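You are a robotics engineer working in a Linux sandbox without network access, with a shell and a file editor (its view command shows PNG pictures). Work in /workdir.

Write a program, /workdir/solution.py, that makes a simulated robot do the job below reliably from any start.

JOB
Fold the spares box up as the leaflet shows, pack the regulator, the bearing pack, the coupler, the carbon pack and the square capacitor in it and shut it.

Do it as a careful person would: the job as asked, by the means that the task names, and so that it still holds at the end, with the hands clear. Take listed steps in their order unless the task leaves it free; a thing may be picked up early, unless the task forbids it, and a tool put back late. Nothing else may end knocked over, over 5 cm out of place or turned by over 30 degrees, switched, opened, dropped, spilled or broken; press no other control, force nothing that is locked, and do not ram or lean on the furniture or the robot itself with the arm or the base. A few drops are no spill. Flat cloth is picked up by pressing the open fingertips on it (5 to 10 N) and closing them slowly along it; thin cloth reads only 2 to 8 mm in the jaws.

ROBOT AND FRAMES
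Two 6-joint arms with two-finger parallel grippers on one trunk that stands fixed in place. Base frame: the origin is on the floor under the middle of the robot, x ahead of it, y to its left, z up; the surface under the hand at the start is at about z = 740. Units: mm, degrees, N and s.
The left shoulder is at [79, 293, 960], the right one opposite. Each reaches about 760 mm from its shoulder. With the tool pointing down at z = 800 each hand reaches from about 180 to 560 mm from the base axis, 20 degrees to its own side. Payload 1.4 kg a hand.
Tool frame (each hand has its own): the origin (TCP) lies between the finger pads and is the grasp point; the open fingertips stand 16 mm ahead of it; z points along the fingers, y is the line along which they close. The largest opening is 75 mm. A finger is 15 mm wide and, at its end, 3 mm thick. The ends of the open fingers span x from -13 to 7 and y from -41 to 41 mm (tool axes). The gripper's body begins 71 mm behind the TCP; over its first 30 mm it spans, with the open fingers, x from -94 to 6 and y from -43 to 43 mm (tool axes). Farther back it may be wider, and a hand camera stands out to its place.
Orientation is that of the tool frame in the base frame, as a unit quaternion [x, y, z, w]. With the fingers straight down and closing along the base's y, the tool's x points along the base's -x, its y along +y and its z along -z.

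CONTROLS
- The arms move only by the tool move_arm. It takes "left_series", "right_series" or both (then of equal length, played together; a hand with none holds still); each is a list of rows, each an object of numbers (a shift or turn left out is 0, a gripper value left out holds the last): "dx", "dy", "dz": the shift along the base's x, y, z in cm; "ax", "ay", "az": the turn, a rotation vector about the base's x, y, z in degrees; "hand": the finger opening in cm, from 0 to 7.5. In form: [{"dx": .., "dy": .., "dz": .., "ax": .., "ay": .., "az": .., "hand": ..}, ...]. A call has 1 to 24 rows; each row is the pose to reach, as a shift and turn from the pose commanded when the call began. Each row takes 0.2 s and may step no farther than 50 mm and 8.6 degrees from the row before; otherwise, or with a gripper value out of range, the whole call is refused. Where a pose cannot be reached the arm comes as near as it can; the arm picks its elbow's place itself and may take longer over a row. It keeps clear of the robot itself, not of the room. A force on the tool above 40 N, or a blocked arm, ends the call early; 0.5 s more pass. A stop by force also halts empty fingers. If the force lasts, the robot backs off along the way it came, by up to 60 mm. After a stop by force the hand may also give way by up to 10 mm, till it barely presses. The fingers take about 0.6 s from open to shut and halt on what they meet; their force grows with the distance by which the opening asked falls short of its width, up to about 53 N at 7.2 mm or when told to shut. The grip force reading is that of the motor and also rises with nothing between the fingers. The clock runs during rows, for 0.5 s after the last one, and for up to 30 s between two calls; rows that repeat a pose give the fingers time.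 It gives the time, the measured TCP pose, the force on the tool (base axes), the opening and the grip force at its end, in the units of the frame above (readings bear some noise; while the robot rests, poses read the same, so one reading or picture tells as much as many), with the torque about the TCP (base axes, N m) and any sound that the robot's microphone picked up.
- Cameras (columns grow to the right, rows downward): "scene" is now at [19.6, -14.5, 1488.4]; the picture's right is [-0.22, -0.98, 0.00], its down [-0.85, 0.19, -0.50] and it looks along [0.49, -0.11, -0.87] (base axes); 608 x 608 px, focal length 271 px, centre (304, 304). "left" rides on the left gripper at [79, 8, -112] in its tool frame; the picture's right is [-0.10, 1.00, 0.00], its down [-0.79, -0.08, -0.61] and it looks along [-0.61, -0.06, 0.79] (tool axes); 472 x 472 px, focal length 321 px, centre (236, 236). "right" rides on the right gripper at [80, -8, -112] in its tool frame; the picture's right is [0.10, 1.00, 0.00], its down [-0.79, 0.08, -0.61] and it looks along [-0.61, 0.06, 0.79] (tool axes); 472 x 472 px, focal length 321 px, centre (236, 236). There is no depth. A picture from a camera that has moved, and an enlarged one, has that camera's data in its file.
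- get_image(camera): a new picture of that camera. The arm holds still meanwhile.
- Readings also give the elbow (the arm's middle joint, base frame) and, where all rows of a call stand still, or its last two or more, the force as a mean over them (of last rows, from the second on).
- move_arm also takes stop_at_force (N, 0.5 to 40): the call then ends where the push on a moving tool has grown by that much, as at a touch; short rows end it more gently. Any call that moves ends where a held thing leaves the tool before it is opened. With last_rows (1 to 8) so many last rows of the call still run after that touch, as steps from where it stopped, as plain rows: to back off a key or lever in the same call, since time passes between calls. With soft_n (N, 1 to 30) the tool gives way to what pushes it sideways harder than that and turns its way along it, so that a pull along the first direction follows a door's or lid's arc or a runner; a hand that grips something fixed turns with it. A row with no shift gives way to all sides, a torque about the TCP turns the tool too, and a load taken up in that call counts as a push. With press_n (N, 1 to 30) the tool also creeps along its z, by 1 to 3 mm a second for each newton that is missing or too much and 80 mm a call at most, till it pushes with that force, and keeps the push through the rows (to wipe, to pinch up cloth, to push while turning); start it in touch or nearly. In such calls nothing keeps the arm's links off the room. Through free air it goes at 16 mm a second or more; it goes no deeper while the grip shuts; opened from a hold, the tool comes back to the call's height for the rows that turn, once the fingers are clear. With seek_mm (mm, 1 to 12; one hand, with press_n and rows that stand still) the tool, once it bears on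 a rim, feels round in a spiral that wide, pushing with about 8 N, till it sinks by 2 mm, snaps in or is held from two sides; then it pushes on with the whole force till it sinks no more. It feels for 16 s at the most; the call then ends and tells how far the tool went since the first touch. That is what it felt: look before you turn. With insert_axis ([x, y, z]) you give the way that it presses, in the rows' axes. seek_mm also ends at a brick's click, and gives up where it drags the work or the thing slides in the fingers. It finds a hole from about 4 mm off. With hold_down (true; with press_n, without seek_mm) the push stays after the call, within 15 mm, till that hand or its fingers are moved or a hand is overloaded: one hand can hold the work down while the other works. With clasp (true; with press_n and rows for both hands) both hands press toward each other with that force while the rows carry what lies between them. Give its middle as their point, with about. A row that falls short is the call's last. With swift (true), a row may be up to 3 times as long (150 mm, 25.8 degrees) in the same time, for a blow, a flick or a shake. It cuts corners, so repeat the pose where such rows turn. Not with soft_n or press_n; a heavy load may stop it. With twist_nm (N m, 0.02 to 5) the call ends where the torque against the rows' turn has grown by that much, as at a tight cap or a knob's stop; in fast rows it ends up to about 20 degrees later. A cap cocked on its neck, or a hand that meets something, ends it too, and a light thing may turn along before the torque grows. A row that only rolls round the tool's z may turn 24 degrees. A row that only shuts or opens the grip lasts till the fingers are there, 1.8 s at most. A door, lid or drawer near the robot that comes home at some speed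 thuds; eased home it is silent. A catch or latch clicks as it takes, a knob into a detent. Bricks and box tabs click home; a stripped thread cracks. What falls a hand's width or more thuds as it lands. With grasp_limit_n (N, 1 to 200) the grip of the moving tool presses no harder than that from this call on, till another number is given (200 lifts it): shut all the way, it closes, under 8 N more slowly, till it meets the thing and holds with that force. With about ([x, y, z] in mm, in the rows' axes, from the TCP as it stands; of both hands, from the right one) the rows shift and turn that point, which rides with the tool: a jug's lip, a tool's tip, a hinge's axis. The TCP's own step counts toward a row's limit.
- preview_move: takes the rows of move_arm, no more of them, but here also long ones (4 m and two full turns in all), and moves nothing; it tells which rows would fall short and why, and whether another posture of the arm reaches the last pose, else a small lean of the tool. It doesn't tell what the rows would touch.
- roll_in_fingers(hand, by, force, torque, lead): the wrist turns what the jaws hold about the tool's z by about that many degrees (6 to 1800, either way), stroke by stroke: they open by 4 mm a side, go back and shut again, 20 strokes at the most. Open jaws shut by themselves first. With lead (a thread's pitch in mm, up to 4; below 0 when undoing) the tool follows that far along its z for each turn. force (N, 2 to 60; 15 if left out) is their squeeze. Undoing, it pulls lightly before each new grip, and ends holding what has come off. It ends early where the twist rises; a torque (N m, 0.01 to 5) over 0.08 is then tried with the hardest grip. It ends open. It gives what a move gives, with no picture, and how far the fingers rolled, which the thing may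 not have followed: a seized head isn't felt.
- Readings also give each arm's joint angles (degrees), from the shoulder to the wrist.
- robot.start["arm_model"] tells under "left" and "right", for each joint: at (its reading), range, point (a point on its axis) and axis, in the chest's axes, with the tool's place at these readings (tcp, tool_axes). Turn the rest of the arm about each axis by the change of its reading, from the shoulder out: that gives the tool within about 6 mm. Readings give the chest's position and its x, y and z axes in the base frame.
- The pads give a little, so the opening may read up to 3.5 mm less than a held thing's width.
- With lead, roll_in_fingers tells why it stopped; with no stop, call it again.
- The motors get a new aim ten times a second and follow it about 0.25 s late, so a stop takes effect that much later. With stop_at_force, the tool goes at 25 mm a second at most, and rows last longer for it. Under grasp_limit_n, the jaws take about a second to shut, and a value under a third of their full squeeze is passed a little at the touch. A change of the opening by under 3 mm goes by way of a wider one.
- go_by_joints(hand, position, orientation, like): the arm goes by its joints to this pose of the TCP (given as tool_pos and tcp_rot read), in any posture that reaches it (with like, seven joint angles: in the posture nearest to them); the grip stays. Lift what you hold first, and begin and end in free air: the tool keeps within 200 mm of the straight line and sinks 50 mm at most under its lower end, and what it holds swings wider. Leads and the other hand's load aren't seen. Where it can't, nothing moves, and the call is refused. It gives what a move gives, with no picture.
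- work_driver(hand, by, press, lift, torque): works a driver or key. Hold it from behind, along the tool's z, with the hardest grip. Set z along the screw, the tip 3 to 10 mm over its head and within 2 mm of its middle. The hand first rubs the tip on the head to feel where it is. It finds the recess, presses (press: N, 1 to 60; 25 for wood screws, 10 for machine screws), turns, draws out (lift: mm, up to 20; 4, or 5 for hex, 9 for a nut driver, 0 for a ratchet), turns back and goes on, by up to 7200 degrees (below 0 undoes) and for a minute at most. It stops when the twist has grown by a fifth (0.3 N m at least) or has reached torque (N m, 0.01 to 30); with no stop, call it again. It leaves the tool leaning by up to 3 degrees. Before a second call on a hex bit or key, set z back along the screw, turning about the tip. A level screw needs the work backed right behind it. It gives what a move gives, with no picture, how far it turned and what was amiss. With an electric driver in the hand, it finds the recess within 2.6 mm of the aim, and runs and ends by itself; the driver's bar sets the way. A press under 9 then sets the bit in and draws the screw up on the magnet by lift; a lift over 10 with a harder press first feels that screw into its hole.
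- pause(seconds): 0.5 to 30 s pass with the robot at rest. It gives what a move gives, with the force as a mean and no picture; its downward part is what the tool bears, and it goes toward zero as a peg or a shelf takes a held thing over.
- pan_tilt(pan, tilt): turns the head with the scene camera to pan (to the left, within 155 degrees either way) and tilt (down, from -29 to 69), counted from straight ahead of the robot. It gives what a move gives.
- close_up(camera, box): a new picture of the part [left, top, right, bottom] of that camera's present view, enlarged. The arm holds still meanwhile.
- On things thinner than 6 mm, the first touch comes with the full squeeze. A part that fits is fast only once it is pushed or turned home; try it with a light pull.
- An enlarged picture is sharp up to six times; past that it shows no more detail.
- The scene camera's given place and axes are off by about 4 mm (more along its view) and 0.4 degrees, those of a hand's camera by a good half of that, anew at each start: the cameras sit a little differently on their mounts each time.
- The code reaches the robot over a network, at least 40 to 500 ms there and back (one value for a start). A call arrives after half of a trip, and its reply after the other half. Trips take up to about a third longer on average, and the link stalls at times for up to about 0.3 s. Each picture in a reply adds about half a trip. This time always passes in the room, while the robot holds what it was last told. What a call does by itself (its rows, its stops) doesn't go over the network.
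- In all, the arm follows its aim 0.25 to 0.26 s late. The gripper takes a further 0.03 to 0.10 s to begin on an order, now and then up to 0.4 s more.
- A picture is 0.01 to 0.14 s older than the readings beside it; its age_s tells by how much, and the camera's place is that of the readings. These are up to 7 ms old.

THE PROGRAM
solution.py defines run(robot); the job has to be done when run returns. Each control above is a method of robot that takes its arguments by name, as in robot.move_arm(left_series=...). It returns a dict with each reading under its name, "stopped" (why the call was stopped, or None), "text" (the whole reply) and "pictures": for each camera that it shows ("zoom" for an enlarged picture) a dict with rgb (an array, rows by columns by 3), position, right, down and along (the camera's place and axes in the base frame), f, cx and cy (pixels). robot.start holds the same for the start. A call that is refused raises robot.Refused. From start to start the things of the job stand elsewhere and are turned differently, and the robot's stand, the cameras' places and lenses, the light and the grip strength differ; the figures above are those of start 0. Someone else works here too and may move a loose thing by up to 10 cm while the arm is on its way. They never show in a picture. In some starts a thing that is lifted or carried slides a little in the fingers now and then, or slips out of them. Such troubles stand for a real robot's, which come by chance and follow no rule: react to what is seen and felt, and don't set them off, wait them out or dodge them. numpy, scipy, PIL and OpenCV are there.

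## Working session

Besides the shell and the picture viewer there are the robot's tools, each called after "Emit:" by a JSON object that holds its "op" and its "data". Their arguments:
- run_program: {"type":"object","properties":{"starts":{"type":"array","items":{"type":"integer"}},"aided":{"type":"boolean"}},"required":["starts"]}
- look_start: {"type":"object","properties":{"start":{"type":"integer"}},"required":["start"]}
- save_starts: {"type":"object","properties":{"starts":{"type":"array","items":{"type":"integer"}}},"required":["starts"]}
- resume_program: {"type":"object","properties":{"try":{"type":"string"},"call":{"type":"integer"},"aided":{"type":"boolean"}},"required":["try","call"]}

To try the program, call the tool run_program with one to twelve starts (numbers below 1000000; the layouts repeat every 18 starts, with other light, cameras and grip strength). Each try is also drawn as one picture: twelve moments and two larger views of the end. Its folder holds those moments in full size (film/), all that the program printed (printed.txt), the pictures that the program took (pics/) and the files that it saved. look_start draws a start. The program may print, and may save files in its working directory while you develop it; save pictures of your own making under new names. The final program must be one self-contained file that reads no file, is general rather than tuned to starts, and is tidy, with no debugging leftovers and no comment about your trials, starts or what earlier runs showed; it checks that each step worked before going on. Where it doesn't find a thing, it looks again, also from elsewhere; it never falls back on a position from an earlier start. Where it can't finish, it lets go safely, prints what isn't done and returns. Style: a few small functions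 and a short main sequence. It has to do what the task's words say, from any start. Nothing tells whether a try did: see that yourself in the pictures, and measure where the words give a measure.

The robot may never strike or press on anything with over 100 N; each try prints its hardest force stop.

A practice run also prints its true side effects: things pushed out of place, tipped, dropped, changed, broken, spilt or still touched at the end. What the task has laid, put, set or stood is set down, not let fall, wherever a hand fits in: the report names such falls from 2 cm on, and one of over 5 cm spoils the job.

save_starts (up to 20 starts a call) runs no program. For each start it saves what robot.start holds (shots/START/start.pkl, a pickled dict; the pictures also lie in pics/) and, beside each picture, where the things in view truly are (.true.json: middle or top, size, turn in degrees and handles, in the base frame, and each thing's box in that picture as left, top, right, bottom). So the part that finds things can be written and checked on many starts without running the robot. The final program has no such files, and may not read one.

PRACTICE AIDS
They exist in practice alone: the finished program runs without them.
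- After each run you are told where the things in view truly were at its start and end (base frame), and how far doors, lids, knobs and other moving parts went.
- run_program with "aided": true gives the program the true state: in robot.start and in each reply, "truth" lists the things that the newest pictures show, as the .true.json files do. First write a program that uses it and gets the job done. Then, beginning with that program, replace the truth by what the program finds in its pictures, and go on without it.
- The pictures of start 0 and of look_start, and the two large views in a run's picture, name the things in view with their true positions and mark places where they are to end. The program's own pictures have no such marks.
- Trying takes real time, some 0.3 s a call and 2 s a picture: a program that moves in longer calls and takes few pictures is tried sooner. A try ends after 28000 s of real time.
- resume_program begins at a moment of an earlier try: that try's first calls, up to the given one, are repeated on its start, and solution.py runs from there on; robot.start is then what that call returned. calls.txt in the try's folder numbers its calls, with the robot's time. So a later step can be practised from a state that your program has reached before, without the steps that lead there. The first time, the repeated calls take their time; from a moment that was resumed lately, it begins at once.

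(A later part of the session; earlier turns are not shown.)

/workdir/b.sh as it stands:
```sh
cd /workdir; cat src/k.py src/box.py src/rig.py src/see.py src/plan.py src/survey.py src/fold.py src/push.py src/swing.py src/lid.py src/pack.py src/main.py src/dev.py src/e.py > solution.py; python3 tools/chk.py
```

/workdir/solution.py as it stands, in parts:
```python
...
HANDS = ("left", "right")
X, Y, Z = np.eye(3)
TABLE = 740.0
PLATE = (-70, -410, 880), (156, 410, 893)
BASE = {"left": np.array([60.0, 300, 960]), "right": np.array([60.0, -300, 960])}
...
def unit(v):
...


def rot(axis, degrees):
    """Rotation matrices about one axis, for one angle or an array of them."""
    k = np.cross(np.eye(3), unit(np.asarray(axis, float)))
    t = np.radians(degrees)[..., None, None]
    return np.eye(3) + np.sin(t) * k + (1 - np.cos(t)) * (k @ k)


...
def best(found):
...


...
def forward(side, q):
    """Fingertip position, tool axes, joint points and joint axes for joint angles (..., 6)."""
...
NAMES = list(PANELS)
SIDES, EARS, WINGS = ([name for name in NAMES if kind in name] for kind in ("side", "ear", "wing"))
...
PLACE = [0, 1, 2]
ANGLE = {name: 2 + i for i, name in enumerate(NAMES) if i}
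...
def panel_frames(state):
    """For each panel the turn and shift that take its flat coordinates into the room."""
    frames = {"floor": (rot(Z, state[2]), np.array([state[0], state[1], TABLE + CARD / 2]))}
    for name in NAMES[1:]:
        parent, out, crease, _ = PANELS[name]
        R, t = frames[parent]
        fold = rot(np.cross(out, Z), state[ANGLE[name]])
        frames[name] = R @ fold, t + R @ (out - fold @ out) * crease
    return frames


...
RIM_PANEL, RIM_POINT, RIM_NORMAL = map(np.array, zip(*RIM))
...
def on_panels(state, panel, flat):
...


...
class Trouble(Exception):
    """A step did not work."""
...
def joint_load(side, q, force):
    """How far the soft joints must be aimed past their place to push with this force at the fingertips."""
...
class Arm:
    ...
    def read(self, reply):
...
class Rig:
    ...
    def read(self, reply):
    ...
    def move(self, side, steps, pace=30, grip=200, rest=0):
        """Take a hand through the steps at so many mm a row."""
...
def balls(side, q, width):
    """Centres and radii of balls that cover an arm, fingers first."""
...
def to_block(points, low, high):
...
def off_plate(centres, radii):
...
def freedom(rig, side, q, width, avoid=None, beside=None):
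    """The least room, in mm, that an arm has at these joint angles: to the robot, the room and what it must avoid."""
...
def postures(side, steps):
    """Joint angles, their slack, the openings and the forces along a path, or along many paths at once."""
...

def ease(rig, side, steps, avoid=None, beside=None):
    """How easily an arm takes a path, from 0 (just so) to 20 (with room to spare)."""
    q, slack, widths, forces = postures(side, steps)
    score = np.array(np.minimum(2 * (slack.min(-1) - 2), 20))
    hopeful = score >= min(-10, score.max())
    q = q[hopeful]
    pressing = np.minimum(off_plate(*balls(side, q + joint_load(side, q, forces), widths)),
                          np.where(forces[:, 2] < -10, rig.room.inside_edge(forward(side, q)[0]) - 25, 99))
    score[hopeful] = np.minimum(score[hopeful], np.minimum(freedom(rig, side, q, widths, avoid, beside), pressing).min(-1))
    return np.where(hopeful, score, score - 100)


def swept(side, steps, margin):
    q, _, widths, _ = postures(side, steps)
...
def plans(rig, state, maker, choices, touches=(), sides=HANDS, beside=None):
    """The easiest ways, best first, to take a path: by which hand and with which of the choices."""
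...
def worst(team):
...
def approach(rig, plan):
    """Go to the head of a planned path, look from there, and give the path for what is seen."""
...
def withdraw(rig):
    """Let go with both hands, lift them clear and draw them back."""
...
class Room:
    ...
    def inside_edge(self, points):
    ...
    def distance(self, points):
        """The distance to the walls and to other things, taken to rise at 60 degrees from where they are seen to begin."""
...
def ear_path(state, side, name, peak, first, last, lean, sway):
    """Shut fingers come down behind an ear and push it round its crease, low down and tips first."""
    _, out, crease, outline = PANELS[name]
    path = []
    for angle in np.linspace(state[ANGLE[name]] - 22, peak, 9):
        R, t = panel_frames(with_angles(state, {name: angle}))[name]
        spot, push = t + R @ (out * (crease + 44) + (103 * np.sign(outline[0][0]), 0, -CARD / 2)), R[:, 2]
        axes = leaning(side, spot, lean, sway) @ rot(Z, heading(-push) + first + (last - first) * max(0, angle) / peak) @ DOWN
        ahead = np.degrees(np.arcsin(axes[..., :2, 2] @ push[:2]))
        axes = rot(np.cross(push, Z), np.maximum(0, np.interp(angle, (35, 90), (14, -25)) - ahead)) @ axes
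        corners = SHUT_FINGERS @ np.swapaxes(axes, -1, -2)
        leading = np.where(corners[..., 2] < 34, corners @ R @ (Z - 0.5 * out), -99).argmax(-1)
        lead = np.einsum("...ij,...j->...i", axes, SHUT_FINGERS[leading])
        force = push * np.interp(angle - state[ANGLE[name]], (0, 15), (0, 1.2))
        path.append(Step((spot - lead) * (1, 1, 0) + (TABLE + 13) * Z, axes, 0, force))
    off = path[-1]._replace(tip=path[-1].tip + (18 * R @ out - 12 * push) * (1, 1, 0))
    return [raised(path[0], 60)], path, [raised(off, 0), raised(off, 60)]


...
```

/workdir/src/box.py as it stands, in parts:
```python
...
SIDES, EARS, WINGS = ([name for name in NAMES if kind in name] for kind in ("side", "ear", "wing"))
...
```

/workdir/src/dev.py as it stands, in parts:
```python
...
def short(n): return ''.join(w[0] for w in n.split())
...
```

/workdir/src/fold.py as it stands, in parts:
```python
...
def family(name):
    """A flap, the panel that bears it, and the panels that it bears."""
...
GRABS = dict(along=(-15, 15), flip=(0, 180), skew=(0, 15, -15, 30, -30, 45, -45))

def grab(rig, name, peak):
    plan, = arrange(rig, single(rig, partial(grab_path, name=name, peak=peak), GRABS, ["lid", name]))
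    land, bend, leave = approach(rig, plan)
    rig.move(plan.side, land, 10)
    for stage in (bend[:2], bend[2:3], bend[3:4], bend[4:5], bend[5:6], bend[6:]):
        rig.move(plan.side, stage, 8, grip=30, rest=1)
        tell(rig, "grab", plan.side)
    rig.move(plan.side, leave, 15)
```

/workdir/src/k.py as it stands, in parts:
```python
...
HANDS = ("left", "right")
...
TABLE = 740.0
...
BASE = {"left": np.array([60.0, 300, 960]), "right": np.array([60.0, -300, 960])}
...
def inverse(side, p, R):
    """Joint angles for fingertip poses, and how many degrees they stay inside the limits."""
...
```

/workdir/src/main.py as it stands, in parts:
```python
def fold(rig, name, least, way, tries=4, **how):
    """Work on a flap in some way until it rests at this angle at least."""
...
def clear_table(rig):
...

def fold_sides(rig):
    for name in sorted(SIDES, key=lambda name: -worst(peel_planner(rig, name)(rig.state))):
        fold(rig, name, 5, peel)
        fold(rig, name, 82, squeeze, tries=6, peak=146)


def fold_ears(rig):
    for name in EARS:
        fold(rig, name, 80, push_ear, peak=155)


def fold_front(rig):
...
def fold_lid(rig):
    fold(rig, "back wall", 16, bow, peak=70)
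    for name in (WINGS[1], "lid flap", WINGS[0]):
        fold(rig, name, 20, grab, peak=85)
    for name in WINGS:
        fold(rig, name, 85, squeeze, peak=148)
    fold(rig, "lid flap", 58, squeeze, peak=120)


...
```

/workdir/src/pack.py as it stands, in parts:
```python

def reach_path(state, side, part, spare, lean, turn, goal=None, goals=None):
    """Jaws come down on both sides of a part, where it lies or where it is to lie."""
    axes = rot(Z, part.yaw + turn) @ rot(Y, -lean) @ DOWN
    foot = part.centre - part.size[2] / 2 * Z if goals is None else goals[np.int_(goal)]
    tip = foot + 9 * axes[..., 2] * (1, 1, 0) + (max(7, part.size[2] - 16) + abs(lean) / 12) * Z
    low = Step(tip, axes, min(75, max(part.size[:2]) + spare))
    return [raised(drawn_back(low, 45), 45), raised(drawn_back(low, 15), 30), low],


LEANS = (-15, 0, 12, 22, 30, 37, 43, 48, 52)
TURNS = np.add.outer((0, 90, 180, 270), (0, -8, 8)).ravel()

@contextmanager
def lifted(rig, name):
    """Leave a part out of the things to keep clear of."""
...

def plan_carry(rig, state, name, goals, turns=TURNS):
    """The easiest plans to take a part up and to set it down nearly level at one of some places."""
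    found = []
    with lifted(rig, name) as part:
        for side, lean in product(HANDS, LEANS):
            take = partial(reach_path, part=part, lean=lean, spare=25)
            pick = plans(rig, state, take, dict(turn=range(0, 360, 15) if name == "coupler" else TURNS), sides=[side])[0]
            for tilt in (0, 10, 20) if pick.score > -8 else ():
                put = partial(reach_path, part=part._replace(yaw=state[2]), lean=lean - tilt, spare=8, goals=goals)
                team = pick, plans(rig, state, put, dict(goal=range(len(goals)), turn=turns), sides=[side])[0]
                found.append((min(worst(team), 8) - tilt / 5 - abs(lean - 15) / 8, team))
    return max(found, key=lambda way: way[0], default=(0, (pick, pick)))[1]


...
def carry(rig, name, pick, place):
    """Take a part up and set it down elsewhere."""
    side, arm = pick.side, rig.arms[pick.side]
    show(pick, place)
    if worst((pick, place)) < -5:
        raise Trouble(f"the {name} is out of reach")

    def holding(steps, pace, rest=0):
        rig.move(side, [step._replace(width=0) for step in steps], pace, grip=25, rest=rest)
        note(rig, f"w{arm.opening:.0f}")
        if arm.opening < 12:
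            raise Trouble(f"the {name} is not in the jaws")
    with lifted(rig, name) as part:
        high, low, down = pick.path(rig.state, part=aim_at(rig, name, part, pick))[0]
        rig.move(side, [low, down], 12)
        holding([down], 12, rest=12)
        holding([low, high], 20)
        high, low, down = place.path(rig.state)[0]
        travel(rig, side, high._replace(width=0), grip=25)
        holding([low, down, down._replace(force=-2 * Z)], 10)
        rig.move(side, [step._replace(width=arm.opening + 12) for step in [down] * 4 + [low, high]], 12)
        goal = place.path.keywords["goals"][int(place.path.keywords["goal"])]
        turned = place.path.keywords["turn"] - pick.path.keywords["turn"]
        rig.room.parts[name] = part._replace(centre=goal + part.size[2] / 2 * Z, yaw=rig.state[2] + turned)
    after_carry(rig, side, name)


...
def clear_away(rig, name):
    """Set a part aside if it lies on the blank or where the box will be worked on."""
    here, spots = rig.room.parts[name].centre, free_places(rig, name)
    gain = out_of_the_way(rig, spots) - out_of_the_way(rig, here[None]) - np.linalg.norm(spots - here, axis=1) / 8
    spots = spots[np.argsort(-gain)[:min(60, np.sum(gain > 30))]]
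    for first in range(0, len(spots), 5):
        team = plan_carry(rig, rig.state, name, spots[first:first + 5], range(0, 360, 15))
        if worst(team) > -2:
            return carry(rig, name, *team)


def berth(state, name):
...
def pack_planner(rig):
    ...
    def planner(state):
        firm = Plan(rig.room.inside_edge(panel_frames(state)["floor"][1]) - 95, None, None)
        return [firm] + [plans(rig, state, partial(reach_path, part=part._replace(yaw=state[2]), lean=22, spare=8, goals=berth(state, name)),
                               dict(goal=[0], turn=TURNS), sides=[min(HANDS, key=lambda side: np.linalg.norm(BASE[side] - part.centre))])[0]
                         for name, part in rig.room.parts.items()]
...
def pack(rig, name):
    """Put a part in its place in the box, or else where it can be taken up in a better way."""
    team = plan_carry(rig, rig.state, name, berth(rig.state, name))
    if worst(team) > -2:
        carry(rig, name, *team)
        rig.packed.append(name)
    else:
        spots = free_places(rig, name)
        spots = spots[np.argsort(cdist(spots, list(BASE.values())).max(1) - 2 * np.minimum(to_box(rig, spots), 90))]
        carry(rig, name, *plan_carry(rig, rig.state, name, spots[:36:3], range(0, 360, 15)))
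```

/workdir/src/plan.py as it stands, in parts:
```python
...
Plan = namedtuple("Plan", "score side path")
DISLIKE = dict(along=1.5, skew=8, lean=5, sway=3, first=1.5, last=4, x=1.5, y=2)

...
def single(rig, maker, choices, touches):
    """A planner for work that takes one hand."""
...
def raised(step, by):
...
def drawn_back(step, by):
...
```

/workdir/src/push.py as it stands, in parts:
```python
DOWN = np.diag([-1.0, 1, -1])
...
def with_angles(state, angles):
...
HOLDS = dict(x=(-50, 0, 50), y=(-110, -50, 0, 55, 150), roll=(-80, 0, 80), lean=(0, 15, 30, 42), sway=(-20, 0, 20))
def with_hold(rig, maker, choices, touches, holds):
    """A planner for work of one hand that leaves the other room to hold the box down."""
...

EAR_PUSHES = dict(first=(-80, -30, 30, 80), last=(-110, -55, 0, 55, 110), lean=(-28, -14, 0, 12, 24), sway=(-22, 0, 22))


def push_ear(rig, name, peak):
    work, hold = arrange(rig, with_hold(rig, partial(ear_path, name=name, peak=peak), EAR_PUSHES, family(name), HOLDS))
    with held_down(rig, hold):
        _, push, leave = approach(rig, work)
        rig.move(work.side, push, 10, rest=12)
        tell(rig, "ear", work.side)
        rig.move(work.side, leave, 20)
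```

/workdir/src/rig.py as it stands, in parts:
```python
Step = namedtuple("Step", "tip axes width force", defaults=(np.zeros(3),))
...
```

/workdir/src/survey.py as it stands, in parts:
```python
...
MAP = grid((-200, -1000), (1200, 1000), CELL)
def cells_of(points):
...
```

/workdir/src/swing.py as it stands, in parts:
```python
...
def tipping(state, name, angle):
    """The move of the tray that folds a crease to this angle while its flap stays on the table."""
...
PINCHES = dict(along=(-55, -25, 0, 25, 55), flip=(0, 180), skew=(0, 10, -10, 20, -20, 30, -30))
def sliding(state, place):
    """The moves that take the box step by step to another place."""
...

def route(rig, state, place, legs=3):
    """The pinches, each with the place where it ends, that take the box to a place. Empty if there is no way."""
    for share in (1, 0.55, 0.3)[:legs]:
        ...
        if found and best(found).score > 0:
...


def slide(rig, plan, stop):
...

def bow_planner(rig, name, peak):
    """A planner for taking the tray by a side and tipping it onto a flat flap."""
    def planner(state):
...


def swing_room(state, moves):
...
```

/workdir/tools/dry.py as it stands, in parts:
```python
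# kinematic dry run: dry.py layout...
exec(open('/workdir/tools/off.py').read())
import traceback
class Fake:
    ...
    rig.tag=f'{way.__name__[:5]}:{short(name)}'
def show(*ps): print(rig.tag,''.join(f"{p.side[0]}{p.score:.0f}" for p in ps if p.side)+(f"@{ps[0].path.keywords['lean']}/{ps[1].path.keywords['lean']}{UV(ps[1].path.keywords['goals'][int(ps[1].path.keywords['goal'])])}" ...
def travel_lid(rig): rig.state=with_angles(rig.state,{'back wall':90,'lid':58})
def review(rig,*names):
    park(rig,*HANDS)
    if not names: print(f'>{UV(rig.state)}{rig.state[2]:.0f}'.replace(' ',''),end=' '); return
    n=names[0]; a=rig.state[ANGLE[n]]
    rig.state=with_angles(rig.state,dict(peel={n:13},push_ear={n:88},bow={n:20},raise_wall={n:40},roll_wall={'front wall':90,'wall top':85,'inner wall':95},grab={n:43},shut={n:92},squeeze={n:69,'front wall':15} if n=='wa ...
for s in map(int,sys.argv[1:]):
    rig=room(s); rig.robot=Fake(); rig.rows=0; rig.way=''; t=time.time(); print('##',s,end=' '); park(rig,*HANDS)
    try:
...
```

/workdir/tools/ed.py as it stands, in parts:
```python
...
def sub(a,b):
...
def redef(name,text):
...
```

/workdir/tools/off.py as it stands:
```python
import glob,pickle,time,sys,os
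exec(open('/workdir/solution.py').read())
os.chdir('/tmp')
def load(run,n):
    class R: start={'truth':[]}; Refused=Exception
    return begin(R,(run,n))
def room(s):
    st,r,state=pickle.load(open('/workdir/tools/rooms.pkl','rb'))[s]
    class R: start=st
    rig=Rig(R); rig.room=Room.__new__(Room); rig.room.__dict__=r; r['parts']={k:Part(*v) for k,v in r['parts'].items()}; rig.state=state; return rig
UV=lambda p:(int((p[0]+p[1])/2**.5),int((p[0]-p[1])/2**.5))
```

```bash
cd /workdir; python3 - <<'E'
exec(open('/workdir/tools/ed.py').read())
sub('''    k = np.cross(np.eye(3), unit(np.asarray(axis, float)))
    t = np.radians(degrees)[..., None, None]
''','''    k, t = axis @ CROSS, np.radians(degrees)[..., None, None]
''')
sub('''X, Y, Z = np.eye(3)
''','''X, Y, Z = np.eye(3)
CROSS = np.cross(np.eye(3)[:, None], np.eye(3))
''')
sub('''        fold = rot(np.cross(out, Z), state[ANGLE[name]])
''','''        fold = rot(CROSS[2] @ out, state[ANGLE[name]])
''')
sub("rot(np.cross(push, Z), np.max","rot(unit(np.cross(push, Z)), np.max")
redef('ease','''
def ease(rig, side, steps, avoid=None, beside=None):
    """How easily an arm takes a path, from 0 (just so) to 20 (with room to spare)."""
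    q, slack, widths, forces = postures(side, steps)
    score = np.array(np.minimum(2 * (slack.min(-1) - 2), 20))
    for room in (lambda q: off_plate(*balls(side, q + joint_load(side, q, forces), widths)),
                 lambda q: np.where(forces[:, 2] < -10, rig.room.inside_edge(forward(side, q)[0]) - 25, 99),
                 lambda q: freedom(rig, side, q, widths, avoid, beside)):
        hopeful = score >= min(-10, score.max())
        score[hopeful] = np.minimum(score[hopeful], room(q[hopeful]).min(-1))
        score[~hopeful] -= 100
    return score
''')
s=open('src/swing.py').read()
a=s.index('def route('); b=s.index('def bow_planner')
s=s[:a]+'''def slide(rig, stop):
    plan = best(pinches(rig, rig.state, sliding(rig.state, stop)))
    down, along, up = approach(rig, plan)
    rig.move(plan.side, down, 12, grip=30, rest=2)
    rig.move(plan.side, along, 12, grip=30, rest=2)
    rig.state[PLACE] = stop
    rig.move(plan.side, up, 12, grip=30)
    review(rig)


PLACES = np.array(list(product(range(265, 561, 20), range(-320, 321, 20), range(15, 246, 10))), float)


def placed(state, place):
    return np.r_[place, state[3:]]


def apart(places, place):
    return np.linalg.norm((places - place) * (1, 1, 2), axis=-1)


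def box_room(rig, places):
    """The least room that the box would have at some places, to the things about it and before it would tip off the table."""
    middle = places * (1, 1, 0)
    spots = on_panels(placed(rig.state, 0 * Z), RIM_PANEL[::5], RIM_POINT[::5]) @ rot(Z, -places[..., 2]) + middle[..., None, :]
    gaps = [np.linalg.norm(spots - part.centre, axis=-1) - np.hypot(*part.size[:2]) / 2 - 6
            for name, part in rig.room.parts.items() if name not in rig.packed]
    gaps = np.min([rig.room.distance(spots) - 15, to_block(spots, *PLATE) - 20, *gaps], axis=(0, -1))
    return np.min([gaps, rig.room.inside_edge(spots.mean(-2)) - 70, rig.room.inside_edge(middle) - 55], axis=0)


def route(rig, start, end, stops, legs=3):
    """The stops on a way for the box from one place to another, each made with one pinch. Empty if there is none."""
    state, least = placed(rig.state, start), min(0, box_room(rig, start)) - 3
    stops = np.r_[[end], stops[np.argsort(apart(stops, start) ** 2 * (legs - 1) + apart(stops, end) ** 2)[:400 * (legs > 1)]]]
    clear = np.min([box_room(rig, np.linspace(place, stops, 7)) for place in (start, end)], axis=(0, 1)) > least
    for stop in stops[clear][:13:4]:
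        if best(pinches(rig, state, sliding(state, stop))).score > 0:
            rest = route(rig, stop, end, stops, legs - 1) if apart(stop, end) else []
            if rest or not apart(stop, end):
                return [stop] + rest
    return []


def better_place(rig, planner, score):
    """The route to the place for the box that best combines more ease for some work with a short way there."""
    here, places, tried = rig.state[PLACE], PLACES[box_room(rig, PLACES) > 0], set()
    hopes = np.minimum(10, max(score, -50) + apart(places, here))
    while np.any(better := hopes > max(score + 3, -4)):
        i = np.argmax(hopes - apart(places, here) / 50 + 99 * better)
        if i not in tried:
            tried.add(i)
            hopes = np.minimum(hopes, max(worst(planner(placed(rig.state, places[i]))), -50) + apart(places, places[i]))
        elif way := route(rig, here, places[i], places):
            return way
        else:
            hopes[apart(places, places[i]) < 30] = -99
    return []


def arrange(rig, planner):
    """Slide the box to where some work is easy, unless it is easy enough here, and give the plans for that work."""
    team = planner(rig.state)
    for enough in (3, -1, -1):
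        way = worst(team) < enough and upright_sides(rig.state) and better_place(rig, planner, worst(team))
        if not way:
            break
        for stop in way:
            slide(rig, stop)
        team = planner(rig.state)
    show(*team)
    if worst(team) < -5:
        raise Trouble("there is no room for the hands")
    return team


'''+s[b:]
open('src/swing.py','w').write(s)
redef('pinches','''
def upright_sides(state):
    return [wall for wall in SIDES if state[ANGLE[wall]] > 55]


def pinches(rig, state, moves):
    return [plan for wall in upright_sides(state)
            for plan in plans(rig, state, partial(pinch_path, name=wall, moves=moves), PINCHES, NAMES)]
''')
s=open('tools/dry.py').read()
s=s.replace("    n=names[0]; a=","    if rig.failed: raise SystemError('stuck')\n    n=names[0]; a=").replace("def travel_lid","def withdraw(rig): rig.failed=1\ndef travel_lid").replace("rig.rows=0;","rig.rows=rig.failed=0;")
s=s.replace("def show(*ps): print(rig.tag,","def show(*ps):\n  if worst(ps)<8 or rig.way in('pack','clear_away') or rig.slid: rig.slid=0; print(rig.tag,").replace("if not names: print(","if not names: rig.slid=1; print(").replace("rig.rows=rig.failed=0;","rig.rows=rig.failed=rig.slid=0;")
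s=s.replace("""{UV(ps[1].path.keywords['goals'][int(ps[1].path.keywords['goal'])])}""","")
open('tools/dry.py','w').write(s)
E
sh b.sh; python3 -c "
exec(open('/workdir/solution.py').read())
print(CROSS[2]@X,np.cross(X,Z),rot(Z,90)@X)"; export OMP_NUM_THREADS=1; (timeout 400 python3 tools/dry.py 0 2 4 > /tmp/d1.txt 2>&1 &) ; timeout 400 python3 tools/dry.py 7 1 3 > /tmp/d2.txt 2>&1; cat /tmp/d1.txt /tmp/d2.txt
```

```text
[ 0. -1.  0.] [ 0. -1.  0.] [0. 1. 0.]
## 0 clear:sc l20l20@12/12 >(159,328)15 push_:rbe l12r16 >(159,357)25 push_:lfe r19l13 >(130,357)65 >(88,399)115 push_:lbe r13l12 >(159,413)155 bow:fw l15 >(130,413)155 squee:wt r12 >(116,399)155 roll_:wt l12r12 >(173,427)125 grab:llw r11 >(187,441)155 grab:lf r13 >(272,470)115 grab:rlw l11 >(272,328)85 pack_parts l9l20l10r10l11 pack:r r-4r20@43/43 pack:r r20r9@12/12 pack:bp l11l10@37/37 pack:c l15l17@22/22 pack:cp l2l4@48/48 pack:sc l20l11@12/12 >(314,371)35 shut:l l15r14r15l19 cpu 65 sim 1115
## 2 clear:c r20r17@30/30 squee:rs r4 >(215,272)25 push_:rbe l11r16 >(187,328)135 push_:lbe r12l14 >(215,328)165 bow:fw l20 >(173,314)175 raise:fw l16r10 >(173,286)145 grab:llw r11 >(201,314)175 grab:lf r17 >(201,286)195 >(215,300)215 grab:rlw r16 >(201,258)205 squee:lf r18 pack:r l20l10@12/12 pack:bp r11r10@30/30 pack:c r14r9@30/30 pack:cp l10l5@30/30 pack:sc r13r11@48/38 >(215,272)185 shut:l r15l19l19r17 cpu 37 sim 1084
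## 4 clear:bp l20l12@30/30 clear:sc l20l20@22/22 clear:cp r20r20@37/37 clear:r l20l20@12/12 >(130,413)115 push_:rfe l13r17 >(173,314)15 push_:rbe l12r16 >(187,300)25 push_:lfe r15l17 >(144,371)125 push_:lbe r12l13 >(201,399)145 bow:fw l13 >(159,357)155 raise:fw l12r12 squee:wt r4 >(187,357)135 grab:llw r12 >(201,371)165 grab:lf r12 >(243,385)195 grab:rlw r19 >(215,385)195 squee:rlw r10 >(201,371)175 squee:lf r15 >(215,328)185 pack_parts l20l11l11r9l9 pack:r l20l9@22/22 pack:bp l12l10@30/30 pack:c l14l7@43/43 pack:cp r18r8@37/37 pack:sc l20l11@22/22 cpu 54 sim 1187
## 7 clear:cp r20r20@37/37 clear:sc l20l20@12/12 clear:c r20r15@37/37 >(74,357)125 push_:rfe l12r15 >(116,314)95 >(173,258)15 push_:rbe l5r6 >(201,286)35 push_:lfe r15l11 >(187,357)135 push_:lbe r10l12 bow:fw l-20 front wall: there is no room for the hands
END SystemError('stuck') [('fold', 1544), ('review', 28)]
cpu 63 sim 457
## 1 >(413,215)175 push_:rfe l16r18 >(399,286)215 push_:rbe r12l19 >(328,187)225 push_:lbe l13r13 >(357,215)205 raise:fw l19r14 >(357,215)155 grab:llw r11 grab:lf r3 >(385,243)185 grab:rlw r12 >(371,229)185 squee:rlw r11 pack:r l-0l6@0/0 pack:bp l20l9@12/12 pack:c l9l17@48/48 pack:cp l7l7@48/38 pack:sc l20l11@12/12 cpu 43 sim 992
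## 3 clear:c l20l20@12/12 clear:r r20r20@37/37 >(187,300)145 peel:rs l14 squee:rs r7 >(215,272)25 push_:rbe l12r16 >(229,286)145 push_:lbe r12l15 >(215,272)105 >(286,314)35 bow:fw r13 >(300,272)35 raise:fw r6l12 >(314,342)95 grab:llw r11 >(286,371)85 >(258,399)15 grab:lf l17 >(243,385)45 grab:rlw l13 >(229,399)45 squee:rlw r13 >(243,413)35 squee:llw l16 >(272,385)65 >(314,371)125 squee:lf r15 >(300,300)115 pack_parts l11r9l10l20r10 pack:r r20r10@37/37 pack:bp l18l10@22/22 pack:c l20l15@12/12 pack:cp r-36r-36@52/52 the carbon pack is out of reach
pack:cp r-36r-36@52/52 the carbon pack is out of reach
pack:cp r-36r-36@52/52 the carbon pack is out of reach
pack:cp r-36r-36@52/52 the carbon pack is out of reach
pack:cp r-36r-36@52/52 the carbon pack is out of reach
pack:cp r-36r-36@52/52 the carbon pack is out of reach
END Trouble('the carbon pack could not be moved') [('pack_parts', 1602), ('handle', 1560)]
cpu 57 sim 1061
```

```bash
cd /workdir; cat > /tmp/f.py <<'E'
exec(open('/workdir/tools/off.py').read())
rig=room(0); rig.room.parts={}
rig.state=with_angles(rig.state,{s:88 for s in SIDES})
W=dict(first=range(-110,111,27),last=range(-140,141,28),lean=range(-42,37,13),sway=range(-45,46,15))
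for name in EARS[1::2]:
    print(name)
    for yaw in (95,115,135,155):
        row=[]
        for xy in ((340,-120),(380,-160),(400,-80),(440,-130)):
            st=placed(rig.state,(*xy,yaw))
            p=plans(rig,st,partial(ear_path,name=name,peak=155),W,family(name))[0]
            row.append(f"{'.' if box_room(rig,st[:3])>0 else 'x'}{p.side[0]}{p.score:3.0f}{[int(p.path.keywords[k]) for k in W]}".replace(', ',','))
        print(yaw,*row)
rig=room(3); print({k:UV(v.centre) for k,v in rig.room.parts.items()}, rig.room.parts['carbon pack'], rig.room.walls)
E
OMP_NUM_THREADS=1 python3 /tmp/f.py; cat > tools/map.py <<'E'
exec(open('/workdir/tools/off.py').read())
ims=[]
for s in map(int,sys.argv[1:]):
    rig=room(s); r=rig.room
    im=np.zeros(MAP.shape,np.uint8)+60; im[r.inside_edge(MAP)>0]=170; im[r.distance(MAP)<0]=(0,0,200); im[r.card]=(60,120,170); im[to_block(MAP+140*Z,*PLATE)<1]//=2
    for n,p in r.parts.items(): cv2.circle(im,tuple(int(c) for c in cells_of(p.centre))[::-1],6,(255,0,0),-1)
    for h in HANDS: cv2.circle(im,tuple(int(c) for c in cells_of(BASE[h]))[::-1],565//4,(0,255,0),1)
    ims.append(im[40:290,70:380][::-1,::-1])
cv2.imwrite('/workdir/view/a.png',cv2.resize(np.hstack(ims),None,fx=1.6,fy=1.6))
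E
python3 tools/map.py 3 7
```

```text
right back ear
95 .r -5[-2,-140,-29,30] xr 14[-2,-140,-16,0] .r 11[-2,-112,-3,0] .r 17[-2,-112,-3,0]
115 .r-22[-29,-112,-42,0] .r  8[-29,-140,-29,0] .r  8[-29,-140,-16,15] .r 16[-2,-140,-3,0]
135 .r-46[-56,-140,-42,0] .r-12[-56,-140,-29,0] .r -4[-29,-140,-29,-15] .l  1[106,0,36,-30]
155 .l-60[106,-112,36,-45] .l-41[52,-112,36,-45] .l-13[106,0,36,-45] .l  2[106,-84,36,-30]
left back ear
95 .r -6[-2,140,-3,30] xr 14[-2,140,-3,30] .r -4[-2,140,10,45] .r 10[-2,140,10,30]
115 .r 16[-2,140,-3,0] .r 16[-2,140,-3,0] .r 16[-2,140,-3,0] .r 16[-2,140,-3,0]
135 .r 16[-2,140,-3,0] .r 17[-2,112,-3,0] .r 16[-2,140,-3,0] .r 16[79,112,-3,0]
155 .r 17[-2,112,-3,0] .r 16[52,112,-3,0] .r 16[79,112,-3,0] .r  7[79,112,10,-15]
{'square capacitor': (444, 362), 'carbon pack': (494, 514), 'coupler': (327, 222), 'bearing pack': (451, 207), 'regulator': (348, 468)} Part(centre=array([714., -14., 750.]), yaw=-122.0, size=(50, 28, 20), score=1) [(array([0.7, 0.7, 0. ]), np.float64(585.4844148224613))]
```

View /workdir/view/a.png

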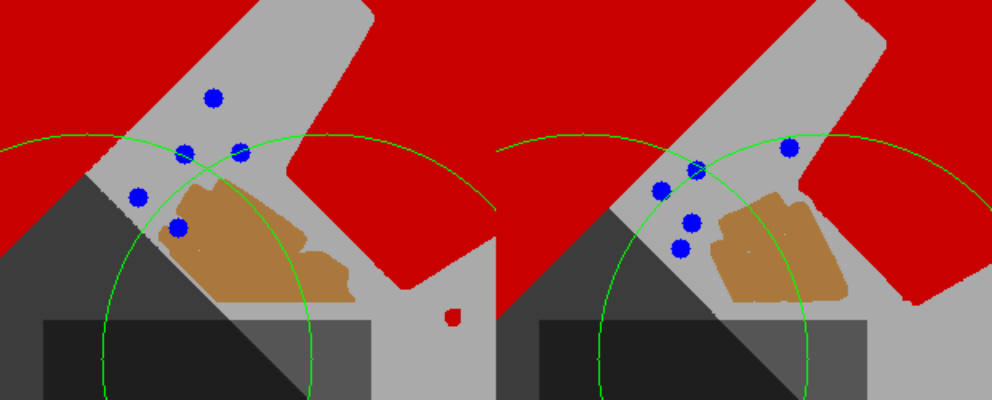

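```bash
cd /workdir; cat > /tmp/f.py <<'E'
exec(open('/workdir/tools/off.py').read())
for s in range(18):
    rig=room(s); o=[]
    for n,p in list(rig.room.parts.items()):
        d=min(np.linalg.norm((p.centre-BASE[h])[:2]) for h in HANDS)
        with lifted(rig,n) as part:
            b=max((plans(rig,rig.state,partial(reach_path,part=part,lean=l,spare=25),dict(turn=range(0, 360, 15) if n == "coupler" else TURNS))[0].score,-l) for l in LEANS)
        if d>620 or b[0]<8: o.append(f"{short(n)} {d:.0f} s{b[0]:.0f}@{-b[1]}")
    print(s,o)
for lean in (45,52,56,60,65,70,80):
  for roll in (0,30,45,60,90):
    r=np.arange(600,800,2.); tip=BASE['right']*(1,1,0)+np.outer(r,X)+(TABLE+12)*Z; ax=rot(Y,-lean)@rot(Z,roll)@DOWN
    q,sl=inverse('right',tip,np.broadcast_to(ax,(len(r),3,3))); ok=sl>1
    c,rad=balls('right',q[ok][-1],50); print(f"{lean}/{roll}: {r[ok].max():.0f} z{(c[4:,2]-rad[4:]).min()-TABLE:.0f}",end=' | ')
  print()
E
OMP_NUM_THREADS=1 python3 /tmp/f.py
```

```text
0 ['cp 626 s7@52', 'bp 628 s20@48', 'r 644 s-4@52']
1 ['cp 488 s7@48']
2 ['sc 649 s-3@52']
3 ['cp 714 s-31@52']
4 []
5 ['sc 599 s7@52']
6 ['c 696 s-5@52']
7 []
8 ['sc 673 s11@52']
9 ['cp 670 s-24@52', 'r 641 s5@43']
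10 []
11 ['c 687 s7@52']
12 ['sc 635 s20@48', 'c 692 s2@52', 'r 638 s20@48']
13 ['c 689 s5@52', 'bp 630 s20@43']
14 ['cp 680 s15@52']
15 ['sc 691 s-0@52', 'r 672 s3@48']
16 ['sc 699 s-7@52']
17 ['cp 650 s20@48', 'r 668 s-17@52']
45/0: 678 z22 | 45/30: 682 z30 | 45/45: 686 z24 | 45/60: 692 z17 | 45/90: 708 z6 | 
52/0: 702 z4 | 52/30: 706 z12 | 52/45: 710 z18 | 52/60: 714 z10 | 52/90: 726 z-2 | 
56/0: 716 z-7 | 56/30: 718 z2 | 56/45: 720 z13 | 56/60: 726 z6 | 56/90: 734 z-7 | 
60/0: 726 z-17 | 60/30: 728 z-8 | 60/45: 732 z3 | 60/60: 734 z2 | 60/90: 742 z-12 | 
65/0: 738 z-30 | 65/30: 740 z-21 | 65/45: 742 z-9 | 65/60: 744 z-3 | 65/90: 750 z-17 | 
70/0: 748 z-43 | 70/30: 748 z-33 | 70/45: 750 z-21 | 70/60: 750 z-9 | 70/90: 752 z-23 | 
80/0: 758 z-69 | 80/30: 758 z-58 | 80/45: 756 z-45 | 80/60: 756 z-29 | 80/90: 752 z-34 | 
```

```bash
cd /workdir; python3 - <<'E'
exec(open('/workdir/tools/ed.py').read())
sub("EAR_PUSHES = dict(first=(-80, -30, 30, 80), last=(-110, -55, 0, 55, 110), lean=(-28, -14, 0, 12, 24), sway=(-22, 0, 22))",
    "EAR_PUSHES = dict(first=(-80, -30, 0, 30, 80), last=(-140, -110, -55, 0, 55, 110, 140), lean=(-28, -14, 0, 12, 24), sway=(-22, 0, 22))")
sub('''def push_ear(rig, name, peak):
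    work, hold = arrange(rig, with_hold(rig, partial(ear_path, name=name, peak=peak), EAR_PUSHES, family(name), HOLDS))
''','''def ear_planner(rig, name):
    return with_hold(rig, partial(ear_path, name=name, peak=155), EAR_PUSHES, family(name), HOLDS)


def push_ear(rig, name):
    work, hold = arrange(rig, ear_planner(rig, name))
''')
sub('''def grab(rig, name, peak):
    plan, = arrange(rig, single(rig, partial(grab_path, name=name, peak=peak), GRABS, ["lid", name]))
''','''def grab_planner(rig, name):
    return single(rig, partial(grab_path, name=name, peak=85), GRABS, ["lid", name])


def grab(rig, name):
    plan, = arrange(rig, grab_planner(rig, name))
''')
redef('fold_sides','''
def easiest_first(rig, names, planner):
    left = list(names)
    while left:
        left.sort(key=lambda name: worst(planner(rig, name)(rig.state)))
        yield left.pop()


def fold_sides(rig):
    for name in easiest_first(rig, SIDES, peel_planner):
        fold(rig, name, 5, peel)
        fold(rig, name, 82, squeeze, tries=6, peak=146)
''')
redef('fold_ears','''
def fold_ears(rig):
    for name in easiest_first(rig, EARS, ear_planner):
        fold(rig, name, 80, push_ear)
''')
sub('''    for name in (WINGS[1], "lid flap", WINGS[0]):
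        fold(rig, name, 20, grab, peak=85)
    for name in WINGS:
        fold(rig, name, 85, squeeze, peak=148)
    fold(rig, "lid flap", 58, squeeze, peak=120)
''','''    for name in easiest_first(rig, WINGS + ["lid flap"], grab_planner):
        fold(rig, name, 20, grab)
    for name in WINGS:
        fold(rig, name, 85, squeeze, peak=148)
    fold(rig, "lid flap", 58, squeeze, peak=120)
''')
s=open('src/pack.py').read()
a=s.index('def reach_path'); b=s.index('@contextmanager')
s=s[:a]+'''def reach_path(state, side, part, spare, lean, turn, twist=0, tilt=0, short=0, goal=None, goals=None):
    """Jaws come down on both sides of a part, where it lies or where it is to lie."""
    axes = rot(Z, part.yaw + turn + twist) @ rot(Y, -lean) @ rot(Z, tilt) @ DOWN
    foot = part.centre - part.size[2] / 2 * Z if goals is None else goals[np.int_(goal)]
    up = max(7, part.size[2] - 16) + abs(lean) / 16 + np.abs(tilt) / 6
    tip = foot + (9 - np.asarray(short))[..., None] * axes[..., 2] * (1, 1, 0) + np.multiply.outer(up, Z)
    low = Step(tip, axes, min(75, max(part.size[:2]) + spare))
    return [raised(drawn_back(low, 45), 45), raised(drawn_back(low, 15), 30), low],


LEANS = (-15, 0, 12, 22, 30, 36)
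SQUARE = dict(turn=(0, 90, 180, 270), twist=(0, -8, 8))
ANYHOW = dict(SQUARE, twist=range(-40, 41, 8), tilt=(0, -20, 20), short=(0, 5, 10))


'''+s[b:]
open('src/pack.py','w').write(s)
redef('plan_carry','''
def plan_carry(rig, state, name, goals=None):
    """The easiest plans to take a part up and to set it down level, in its berth or else at one of some places."""
    found, packing = [], goals is None
    goals, takes = (berth(state, name), SQUARE) if packing else (goals, ANYHOW)
    takes = dict(takes, turn=range(0, 360, 10), twist=[0]) if name == "coupler" else takes
    puts = dict(SQUARE if packing else dict(turn=range(0, 360, 15)), goal=range(len(goals)))
    with lifted(rig, name) as part:
        for side, lean in product(HANDS, LEANS if packing else LEANS + (43, 48, 52, 55)):
            pick = put = plans(rig, state, partial(reach_path, part=part, lean=lean, spare=30), takes, sides=[side])[0]
            if pick.score > -8:
                how = dict(part=part._replace(yaw=state[2]), lean=lean, spare=8, tilt=pick.path.keywords.get("tilt", 0), goals=goals)
                put = plans(rig, state, partial(reach_path, **how), puts, sides=[side])[0]
            found.append((min(pick.score, put.score, 8) - abs(lean - 15) / 8, (pick, put)))
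    return max(found, key=lambda way: way[0])[1]
''')
sub("team = plan_carry(rig, rig.state, name, spots[first:first + 5], range(0, 360, 15))","team = plan_carry(rig, rig.state, name, spots[first:first + 5])")
sub("team = plan_carry(rig, rig.state, name, berth(rig.state, name))\n    if worst(team) > -2:","team = plan_carry(rig, rig.state, name)\n    if worst(team) > -2:")
sub("spots[:36:3], range(0, 360, 15)))","spots[:36:3]))")
sub("x=1.5, y=2)","x=1.5, y=2, twist=5, tilt=3, short=3)")
sub('''        turned = place.path.keywords["turn"] - pick.path.keywords["turn"]
''','''        turned = place.path.keywords["turn"] + place.path.keywords.get("twist", 0) - pick.path.keywords["turn"]
''')
sub("if worst((pick, place)) < -5:","if worst((pick, place)) < -15:")
sub("if pick.score > -8:","if pick.score > -15:")
s=open('tools/dry.py').read()
s=s.replace("""/{ps[1].path.keywords['lean']}""","""{[int(ps[0].path.keywords.get(k,0)) for k in ('twist','tilt','short')] if 'tilt' in ps[0].path.keywords and ps[0].score<15 else ''}""").replace("or rig.way in('pack','clear_away') or rig.slid","or 'tilt' in getattr(ps[0].path,'keywords',()) or rig.slid")
open('tools/dry.py','w').write(s)
E
sh b.sh; export OMP_NUM_THREADS=1; (timeout 560 python3 tools/dry.py 0 2 4 6 8 10 12 14 16 > /tmp/d1.txt 2>&1 &) ; timeout 560 python3 tools/dry.py 7 1 3 5 9 11 13 15 17 > /tmp/d2.txt 2>&1; cat /tmp/d1.txt /tmp/d2.txt
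```

```text
UNDEFINED TURNS in planner
## 0 clear:sc l20l20@12 >(88,371)35 push_:rbe l11r19 >(173,371)15 bow:fw r20 raise:fw r5l12 bow:bw r4 grab:lf l6 >(173,371)35 grab:rlw l17 >(258,456)15 grab:llw l16 >(300,441)45 >(300,470)85 squee:lf r13 END NameError("name 'TURNS' is not defined") [('arrange', 1210), ('planner', 1527)]
cpu 34 sim 756
## 2 clear:c r20r16@30 squee:rs r4 >(215,272)55 push_:rbe l10r19 >(215,300)95 >(215,385)145 bow:fw l13 >(144,371)155 raise:fw l16r13 >(130,357)175 grab:lf r14 >(173,286)145 grab:llw r11 >(201,286)215 grab:rlw r16 >(201,258)205 squee:lf r18 END NameError("name 'TURNS' is not defined") [('arrange', 1210), ('planner', 1527)]
cpu 37 sim 821
## 4 clear:bp l20l12@30 clear:sc l20l20@22 clear:cp r20r16@36 clear:r l20l20@12 >(102,413)135 push_:lfe r15l11 >(102,413)115 push_:rfe l13r14 >(159,385)45 push_:rbe l11r19 >(173,399)25 bow:fw r17 >(159,328)15 raise:fw r12l12 >(144,342)35 bow:bw r12 >(173,427)15 grab:lf l17 >(229,484)15 grab:llw l13 >(215,470)25 squee:rlw l11 END NameError("name 'TURNS' is not defined") [('arrange', 1210), ('planner', 1527)]
cpu 56 sim 903
## 6 clear:r l20l12@30 clear:sc r20r15@30 clear:cp l18l20@22 >(88,399)145 push_:lfe r15l10 >(88,399)115 push_:rfe l13r14 >(144,371)45 push_:rbe l10r19 >(173,427)35 bow:fw r13 >(130,357)15 raise:fw r15l13 >(102,357)25 bow:bw r12 >(173,427)15 grab:lf l17 >(229,484)15 grab:llw l13 >(215,470)15 squee:rlw l10 >(215,498)25 squee:lf r14 END NameError("name 'TURNS' is not defined") [('arrange', 1210), ('planner', 1527)]
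cpu 58 sim 898
## 8 clear:bp l18l20@30 clear:r l20l20@12 >(88,399)115 push_:rfe l13r14 >(144,371)45 push_:rbe l11r19 >(173,399)25 bow:fw r17 >(130,357)15 raise:fw r12l13 >(130,385)25 bow:bw r11 >(173,427)15 grab:lf l17 >(229,484)15 grab:llw l13 >(201,484)35 squee:rlw r17 >(187,498)45 squee:llw r16 >(215,470)65 >(229,484)115 squee:lf r14 END NameError("name 'TURNS' is not defined") [('arrange', 1210), ('planner', 1527)]
cpu 45 sim 875
## 10 clear:sc l20l20@12 clear:cp r20r16@36 clear:r l20l20@36 >(74,413)155 push_:lfe r15l10 >(74,413)115 push_:rfe l13r14 >(116,371)35 push_:rbe l14r19 >(144,399)15 bow:fw r20 bow:bw r6 grab:lf l6 >(116,371)35 grab:rlw l19 >(258,456)15 grab:llw l16 >(243,441)25 squee:rlw l12 >(229,456)25 squee:lf r11 END NameError("name 'TURNS' is not defined") [('arrange', 1210), ('planner', 1527)]
cpu 49 sim 863
## 12 >(201,371)165 >(201,342)195 push_:rbe r16l18 push_:lfe l5r18 >(201,342)135 push_:rfe l16r17 >(201,371)155 bow:fw l17 >(144,371)165 squee:wt r14 !!roll_wall l free-6 slack27 >(201,342)135 grab:llw r15 >(286,371)175 grab:rlw r12 END NameError("name 'TURNS' is not defined") [('arrange', 1210), ('planner', 1527)]
cpu 41 sim 774
## 14 clear:sc r20r9@30 clear:bp l20l18@30 peel:rs r7 push_:lfe r18l7 >(74,357)125 push_:rfe l12r13 >(102,357)35 push_:rbe l11r19 >(88,314)115 >(173,258)185 bow:fw l14 raise:fw l12r7 >(144,314)165 squee:wt r14 raise:fw l7r8 roll_:wt l6r8 !!roll_wall l free-7 slack34 >(144,314)185 grab:lf r17 >(187,272)145 grab:llw r12 >(215,328)205 grab:rlw r11 >(187,300)185 squee:lf r14 END NameError("name 'TURNS' is not defined") [('arrange', 1210), ('planner', 1527)]
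cpu 59 sim 870
## 16 clear:r l20l20@12 >(229,314)55 push_:rbe l13r17 >(258,342)35 bow:fw r13 >(243,328)25 raise:fw r12l12 >(272,357)45 bow:bw r13 >(243,385)35 >(272,385)15 grab:lf l20 >(300,413)15 grab:llw l17 >(243,441)15 squee:rlw l12 >(229,456)15 squee:llw l11 >(201,484)15 squee:lf r12 END NameError("name 'TURNS' is not defined") [('arrange', 1210), ('planner', 1527)]
cpu 44 sim 852
## 7 clear:cp r20r20@36 clear:sc l20l20@12 clear:c r20r14@36 >(102,328)135 push_:lfe r14l10 push_:rfe l8r4 >(116,314)135 push_:lbe r10l12 >(173,286)45 push_:rbe l10r17 bow:fw r-20 front wall: there is no room for the hands
END SystemError('stuck') [('fold', 1556), ('review', 28)]
cpu 66 sim 411
## 1 >(357,159)215 push_:lbe l11r13 >(357,159)235 push_:rbe r16l12 >(328,272)225 push_:rfe l11r12 >(342,286)225 raise:fw l12r12 >(314,286)235 squee:wt r14 >(328,300)235 raise:fw l12r13 >(357,272)215 bow:bw r14 >(371,229)205 grab:lf r10 >(328,215)155 grab:llw r15 >(357,215)165 squee:rlw r20 END NameError("name 'TURNS' is not defined") [('arrange', 1210), ('planner', 1527)]
cpu 41 sim 836
## 3 clear:c l20l20@12 clear:r r20r20@36 >(187,300)145 peel:rs l14 squee:rs r7 push_:lfe r10l4 >(229,286)55 push_:rbe l13r19 >(286,314)35 bow:fw r13 >(300,272)35 raise:fw r6l12 >(286,314)55 grab:rlw l20 >(314,342)95 grab:llw r11 >(286,342)75 >(314,371)25 grab:lf l17 >(286,399)45 squee:rlw l12 >(286,371)75 >(314,371)125 squee:lf r15 END NameError("name 'TURNS' is not defined") [('arrange', 1210), ('planner', 1527)]
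cpu 44 sim 902
## 5 clear:bp r20r10@30 clear:r l20l20@12 clear:cp l20l20@30 >(102,328)125 push_:rfe l14r15 >(144,342)45 push_:rbe l12r19 >(173,371)15 bow:fw r20 >(159,328)15 raise:fw r12l12 >(144,342)35 bow:bw r12 >(173,427)15 grab:lf l17 >(243,470)15 grab:llw l13 >(229,484)25 squee:rlw l12 END NameError("name 'TURNS' is not defined") [('arrange', 1210), ('planner', 1527)]
cpu 54 sim 855
## 9 clear:c l13l8@22[0, 20, 10] clear:bp r19r10@36 >(116,342)145 peel:rs r13 >(116,342)155 push_:lfe r15l10 >(130,385)135 push_:rfe l11r18 >(159,328)105 >(187,328)45 push_:rbe l16r17 >(187,328)35 >(215,328)15 bow:fw r20 >(229,286)15 raise:fw r12l12 bow:bw l4 >(229,371)15 grab:lf l17 >(272,385)95 grab:llw r11 >(272,385)85 grab:rlw l12 >(272,413)55 squee:rlw l13 >(272,413)45 squee:llw l18 >(272,385)65 >(314,399)115 squee:lf r14 END NameError("name 'TURNS' is not defined") [('arrange', 1210), ('planner', 1527)]
cpu 51 sim 964
## 11 clear:r r17r20@30 clear:cp r20r20@36 push_:lbe r7l12 >(258,399)145 push_:rbe l10r14 push_:rfe l6r18 >(215,357)115 push_:lfe r11l10 >(215,385)145 bow:fw l13 >(215,385)165 raise:fw l16r12 >(173,371)175 squee:wt r14 >(173,371)205 grab:rlw r14 >(187,357)135 grab:llw r12 >(201,399)155 squee:rlw r18 END NameError("name 'TURNS' is not defined") [('arrange', 1210), ('planner', 1527)]
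cpu 41 sim 849
## 13 clear:cp l20l12@30 >(60,427)115 push_:lbe r16l12 >(88,399)115 push_:rfe l13r11 >(116,371)35 push_:rbe l14r19 >(144,399)15 bow:fw r20 bow:bw r6 grab:lf l6 >(116,371)35 grab:rlw l19 >(215,413)105 grab:llw r11 >(243,441)105 squee:rlw r12 >(258,427)115 >(258,456)125 squee:lf r20 END NameError("name 'TURNS' is not defined") [('arrange', 1210), ('planner', 1527)]
cpu 51 sim 802
## 15 clear:bp l20l20@22 clear:c r20r20@36 >(102,470)135 push_:lbe r15l10 >(60,456)145 push_:lfe r13l10 >(74,385)165 >(116,314)215 push_:rbe r12l16 >(144,286)135 push_:rfe l14r11 >(187,328)175 bow:fw l20 >(201,342)205 grab:rlw r12 >(215,300)145 grab:llw r11 >(229,342)165 squee:rlw r20 END NameError("name 'TURNS' is not defined") [('arrange', 1210), ('planner', 1527)]
cpu 60 sim 861
## 17 clear:sc l20l20@12 clear:bp l20l17@22 clear:c l13l20@36[0, -20, 10] >(130,357)125 push_:rfe l16r13 >(144,342)45 push_:rbe l12r19 >(173,371)15 bow:fw r20 bow:bw r4 grab:lf l6 >(116,371)25 grab:rlw l17 >(201,512)15 grab:llw l12 >(201,512)25 squee:rlw l12 END NameError("name 'TURNS' is not defined") [('arrange', 1210), ('planner', 1527)]
cpu 50 sim 822
```

```bash
cd /workdir; python3 - <<'E'
exec(open('/workdir/tools/ed.py').read())
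sub("dict(goal=[0], turn=TURNS)","dict(SQUARE, goal=[0])")
sub("range(15, 246, 10)","range(-25, 246, 10)")
E
sh b.sh; cat > /tmp/f.py <<'E'
exec(open('/workdir/tools/dry.py').read().split('for s in map')[0])
rig=room(7); rig.robot=Fake(); rig.rows=rig.failed=rig.slid=0; rig.way=''; clear_table(rig); print({k:UV(v.centre) for k,v in rig.room.parts.items()},rig.room.edge)
rig.state=with_angles(rig.state,{s:88 for s in SIDES+EARS})
r=box_room(rig,PLACES); P=PLACES[r>0]; print(len(P))
for yaw in range(-25,246,10):
    Q=P[P[:,2]==yaw]; 
    if len(Q):
        sc=[swing_room(placed(rig.state,q),[tipping(placed(rig.state,q),'front wall',a) for a in (0,20,40,55)]) for q in Q]
        print(yaw,len(Q),int(max(sc)),UV(Q[np.argmax(sc)]),end=' | ')
E
OMP_NUM_THREADS=1 python3 /tmp/f.py
```

```text
clear:cp r20r20@36 clear:sc l20l20@12 clear:c r20r14@36 {'bearing pack': (412, 263), 'regulator': (263, 567), 'carbon pack': (381, 523), 'square capacitor': (367, 197), 'coupler': (424, 395)} (array([-0.7,  0.7,  0. ]), np.float64(-141.42135623730948))
438
-25 2 -13 (31, 342) | -5 1 -20 (60, 314) | 5 4 -20 (74, 300) | 15 9 -20 (74, 300) | 25 14 -20 (88, 286) | 35 23 -20 (74, 300) | 45 24 -20 (74, 300) | 55 26 -20 (74, 300) | 65 23 -20 (88, 286) | 75 25 -20 (88, 286) | 85 28 -20 (74, 300) | 95 35 -20 (60, 314) | 105 41 -20 (45, 328) | 115 50 -20 (17, 357) | 125 54 -20 (3, 371) | 135 37 -20 (31, 342) | 145 21 -20 (60, 314) | 155 12 -20 (88, 286) | 165 2 -20 (130, 243) | 175 4 2 (243, 215) | 185 2 -5 (201, 201) | 245 1 6 (173, 201) | 
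```

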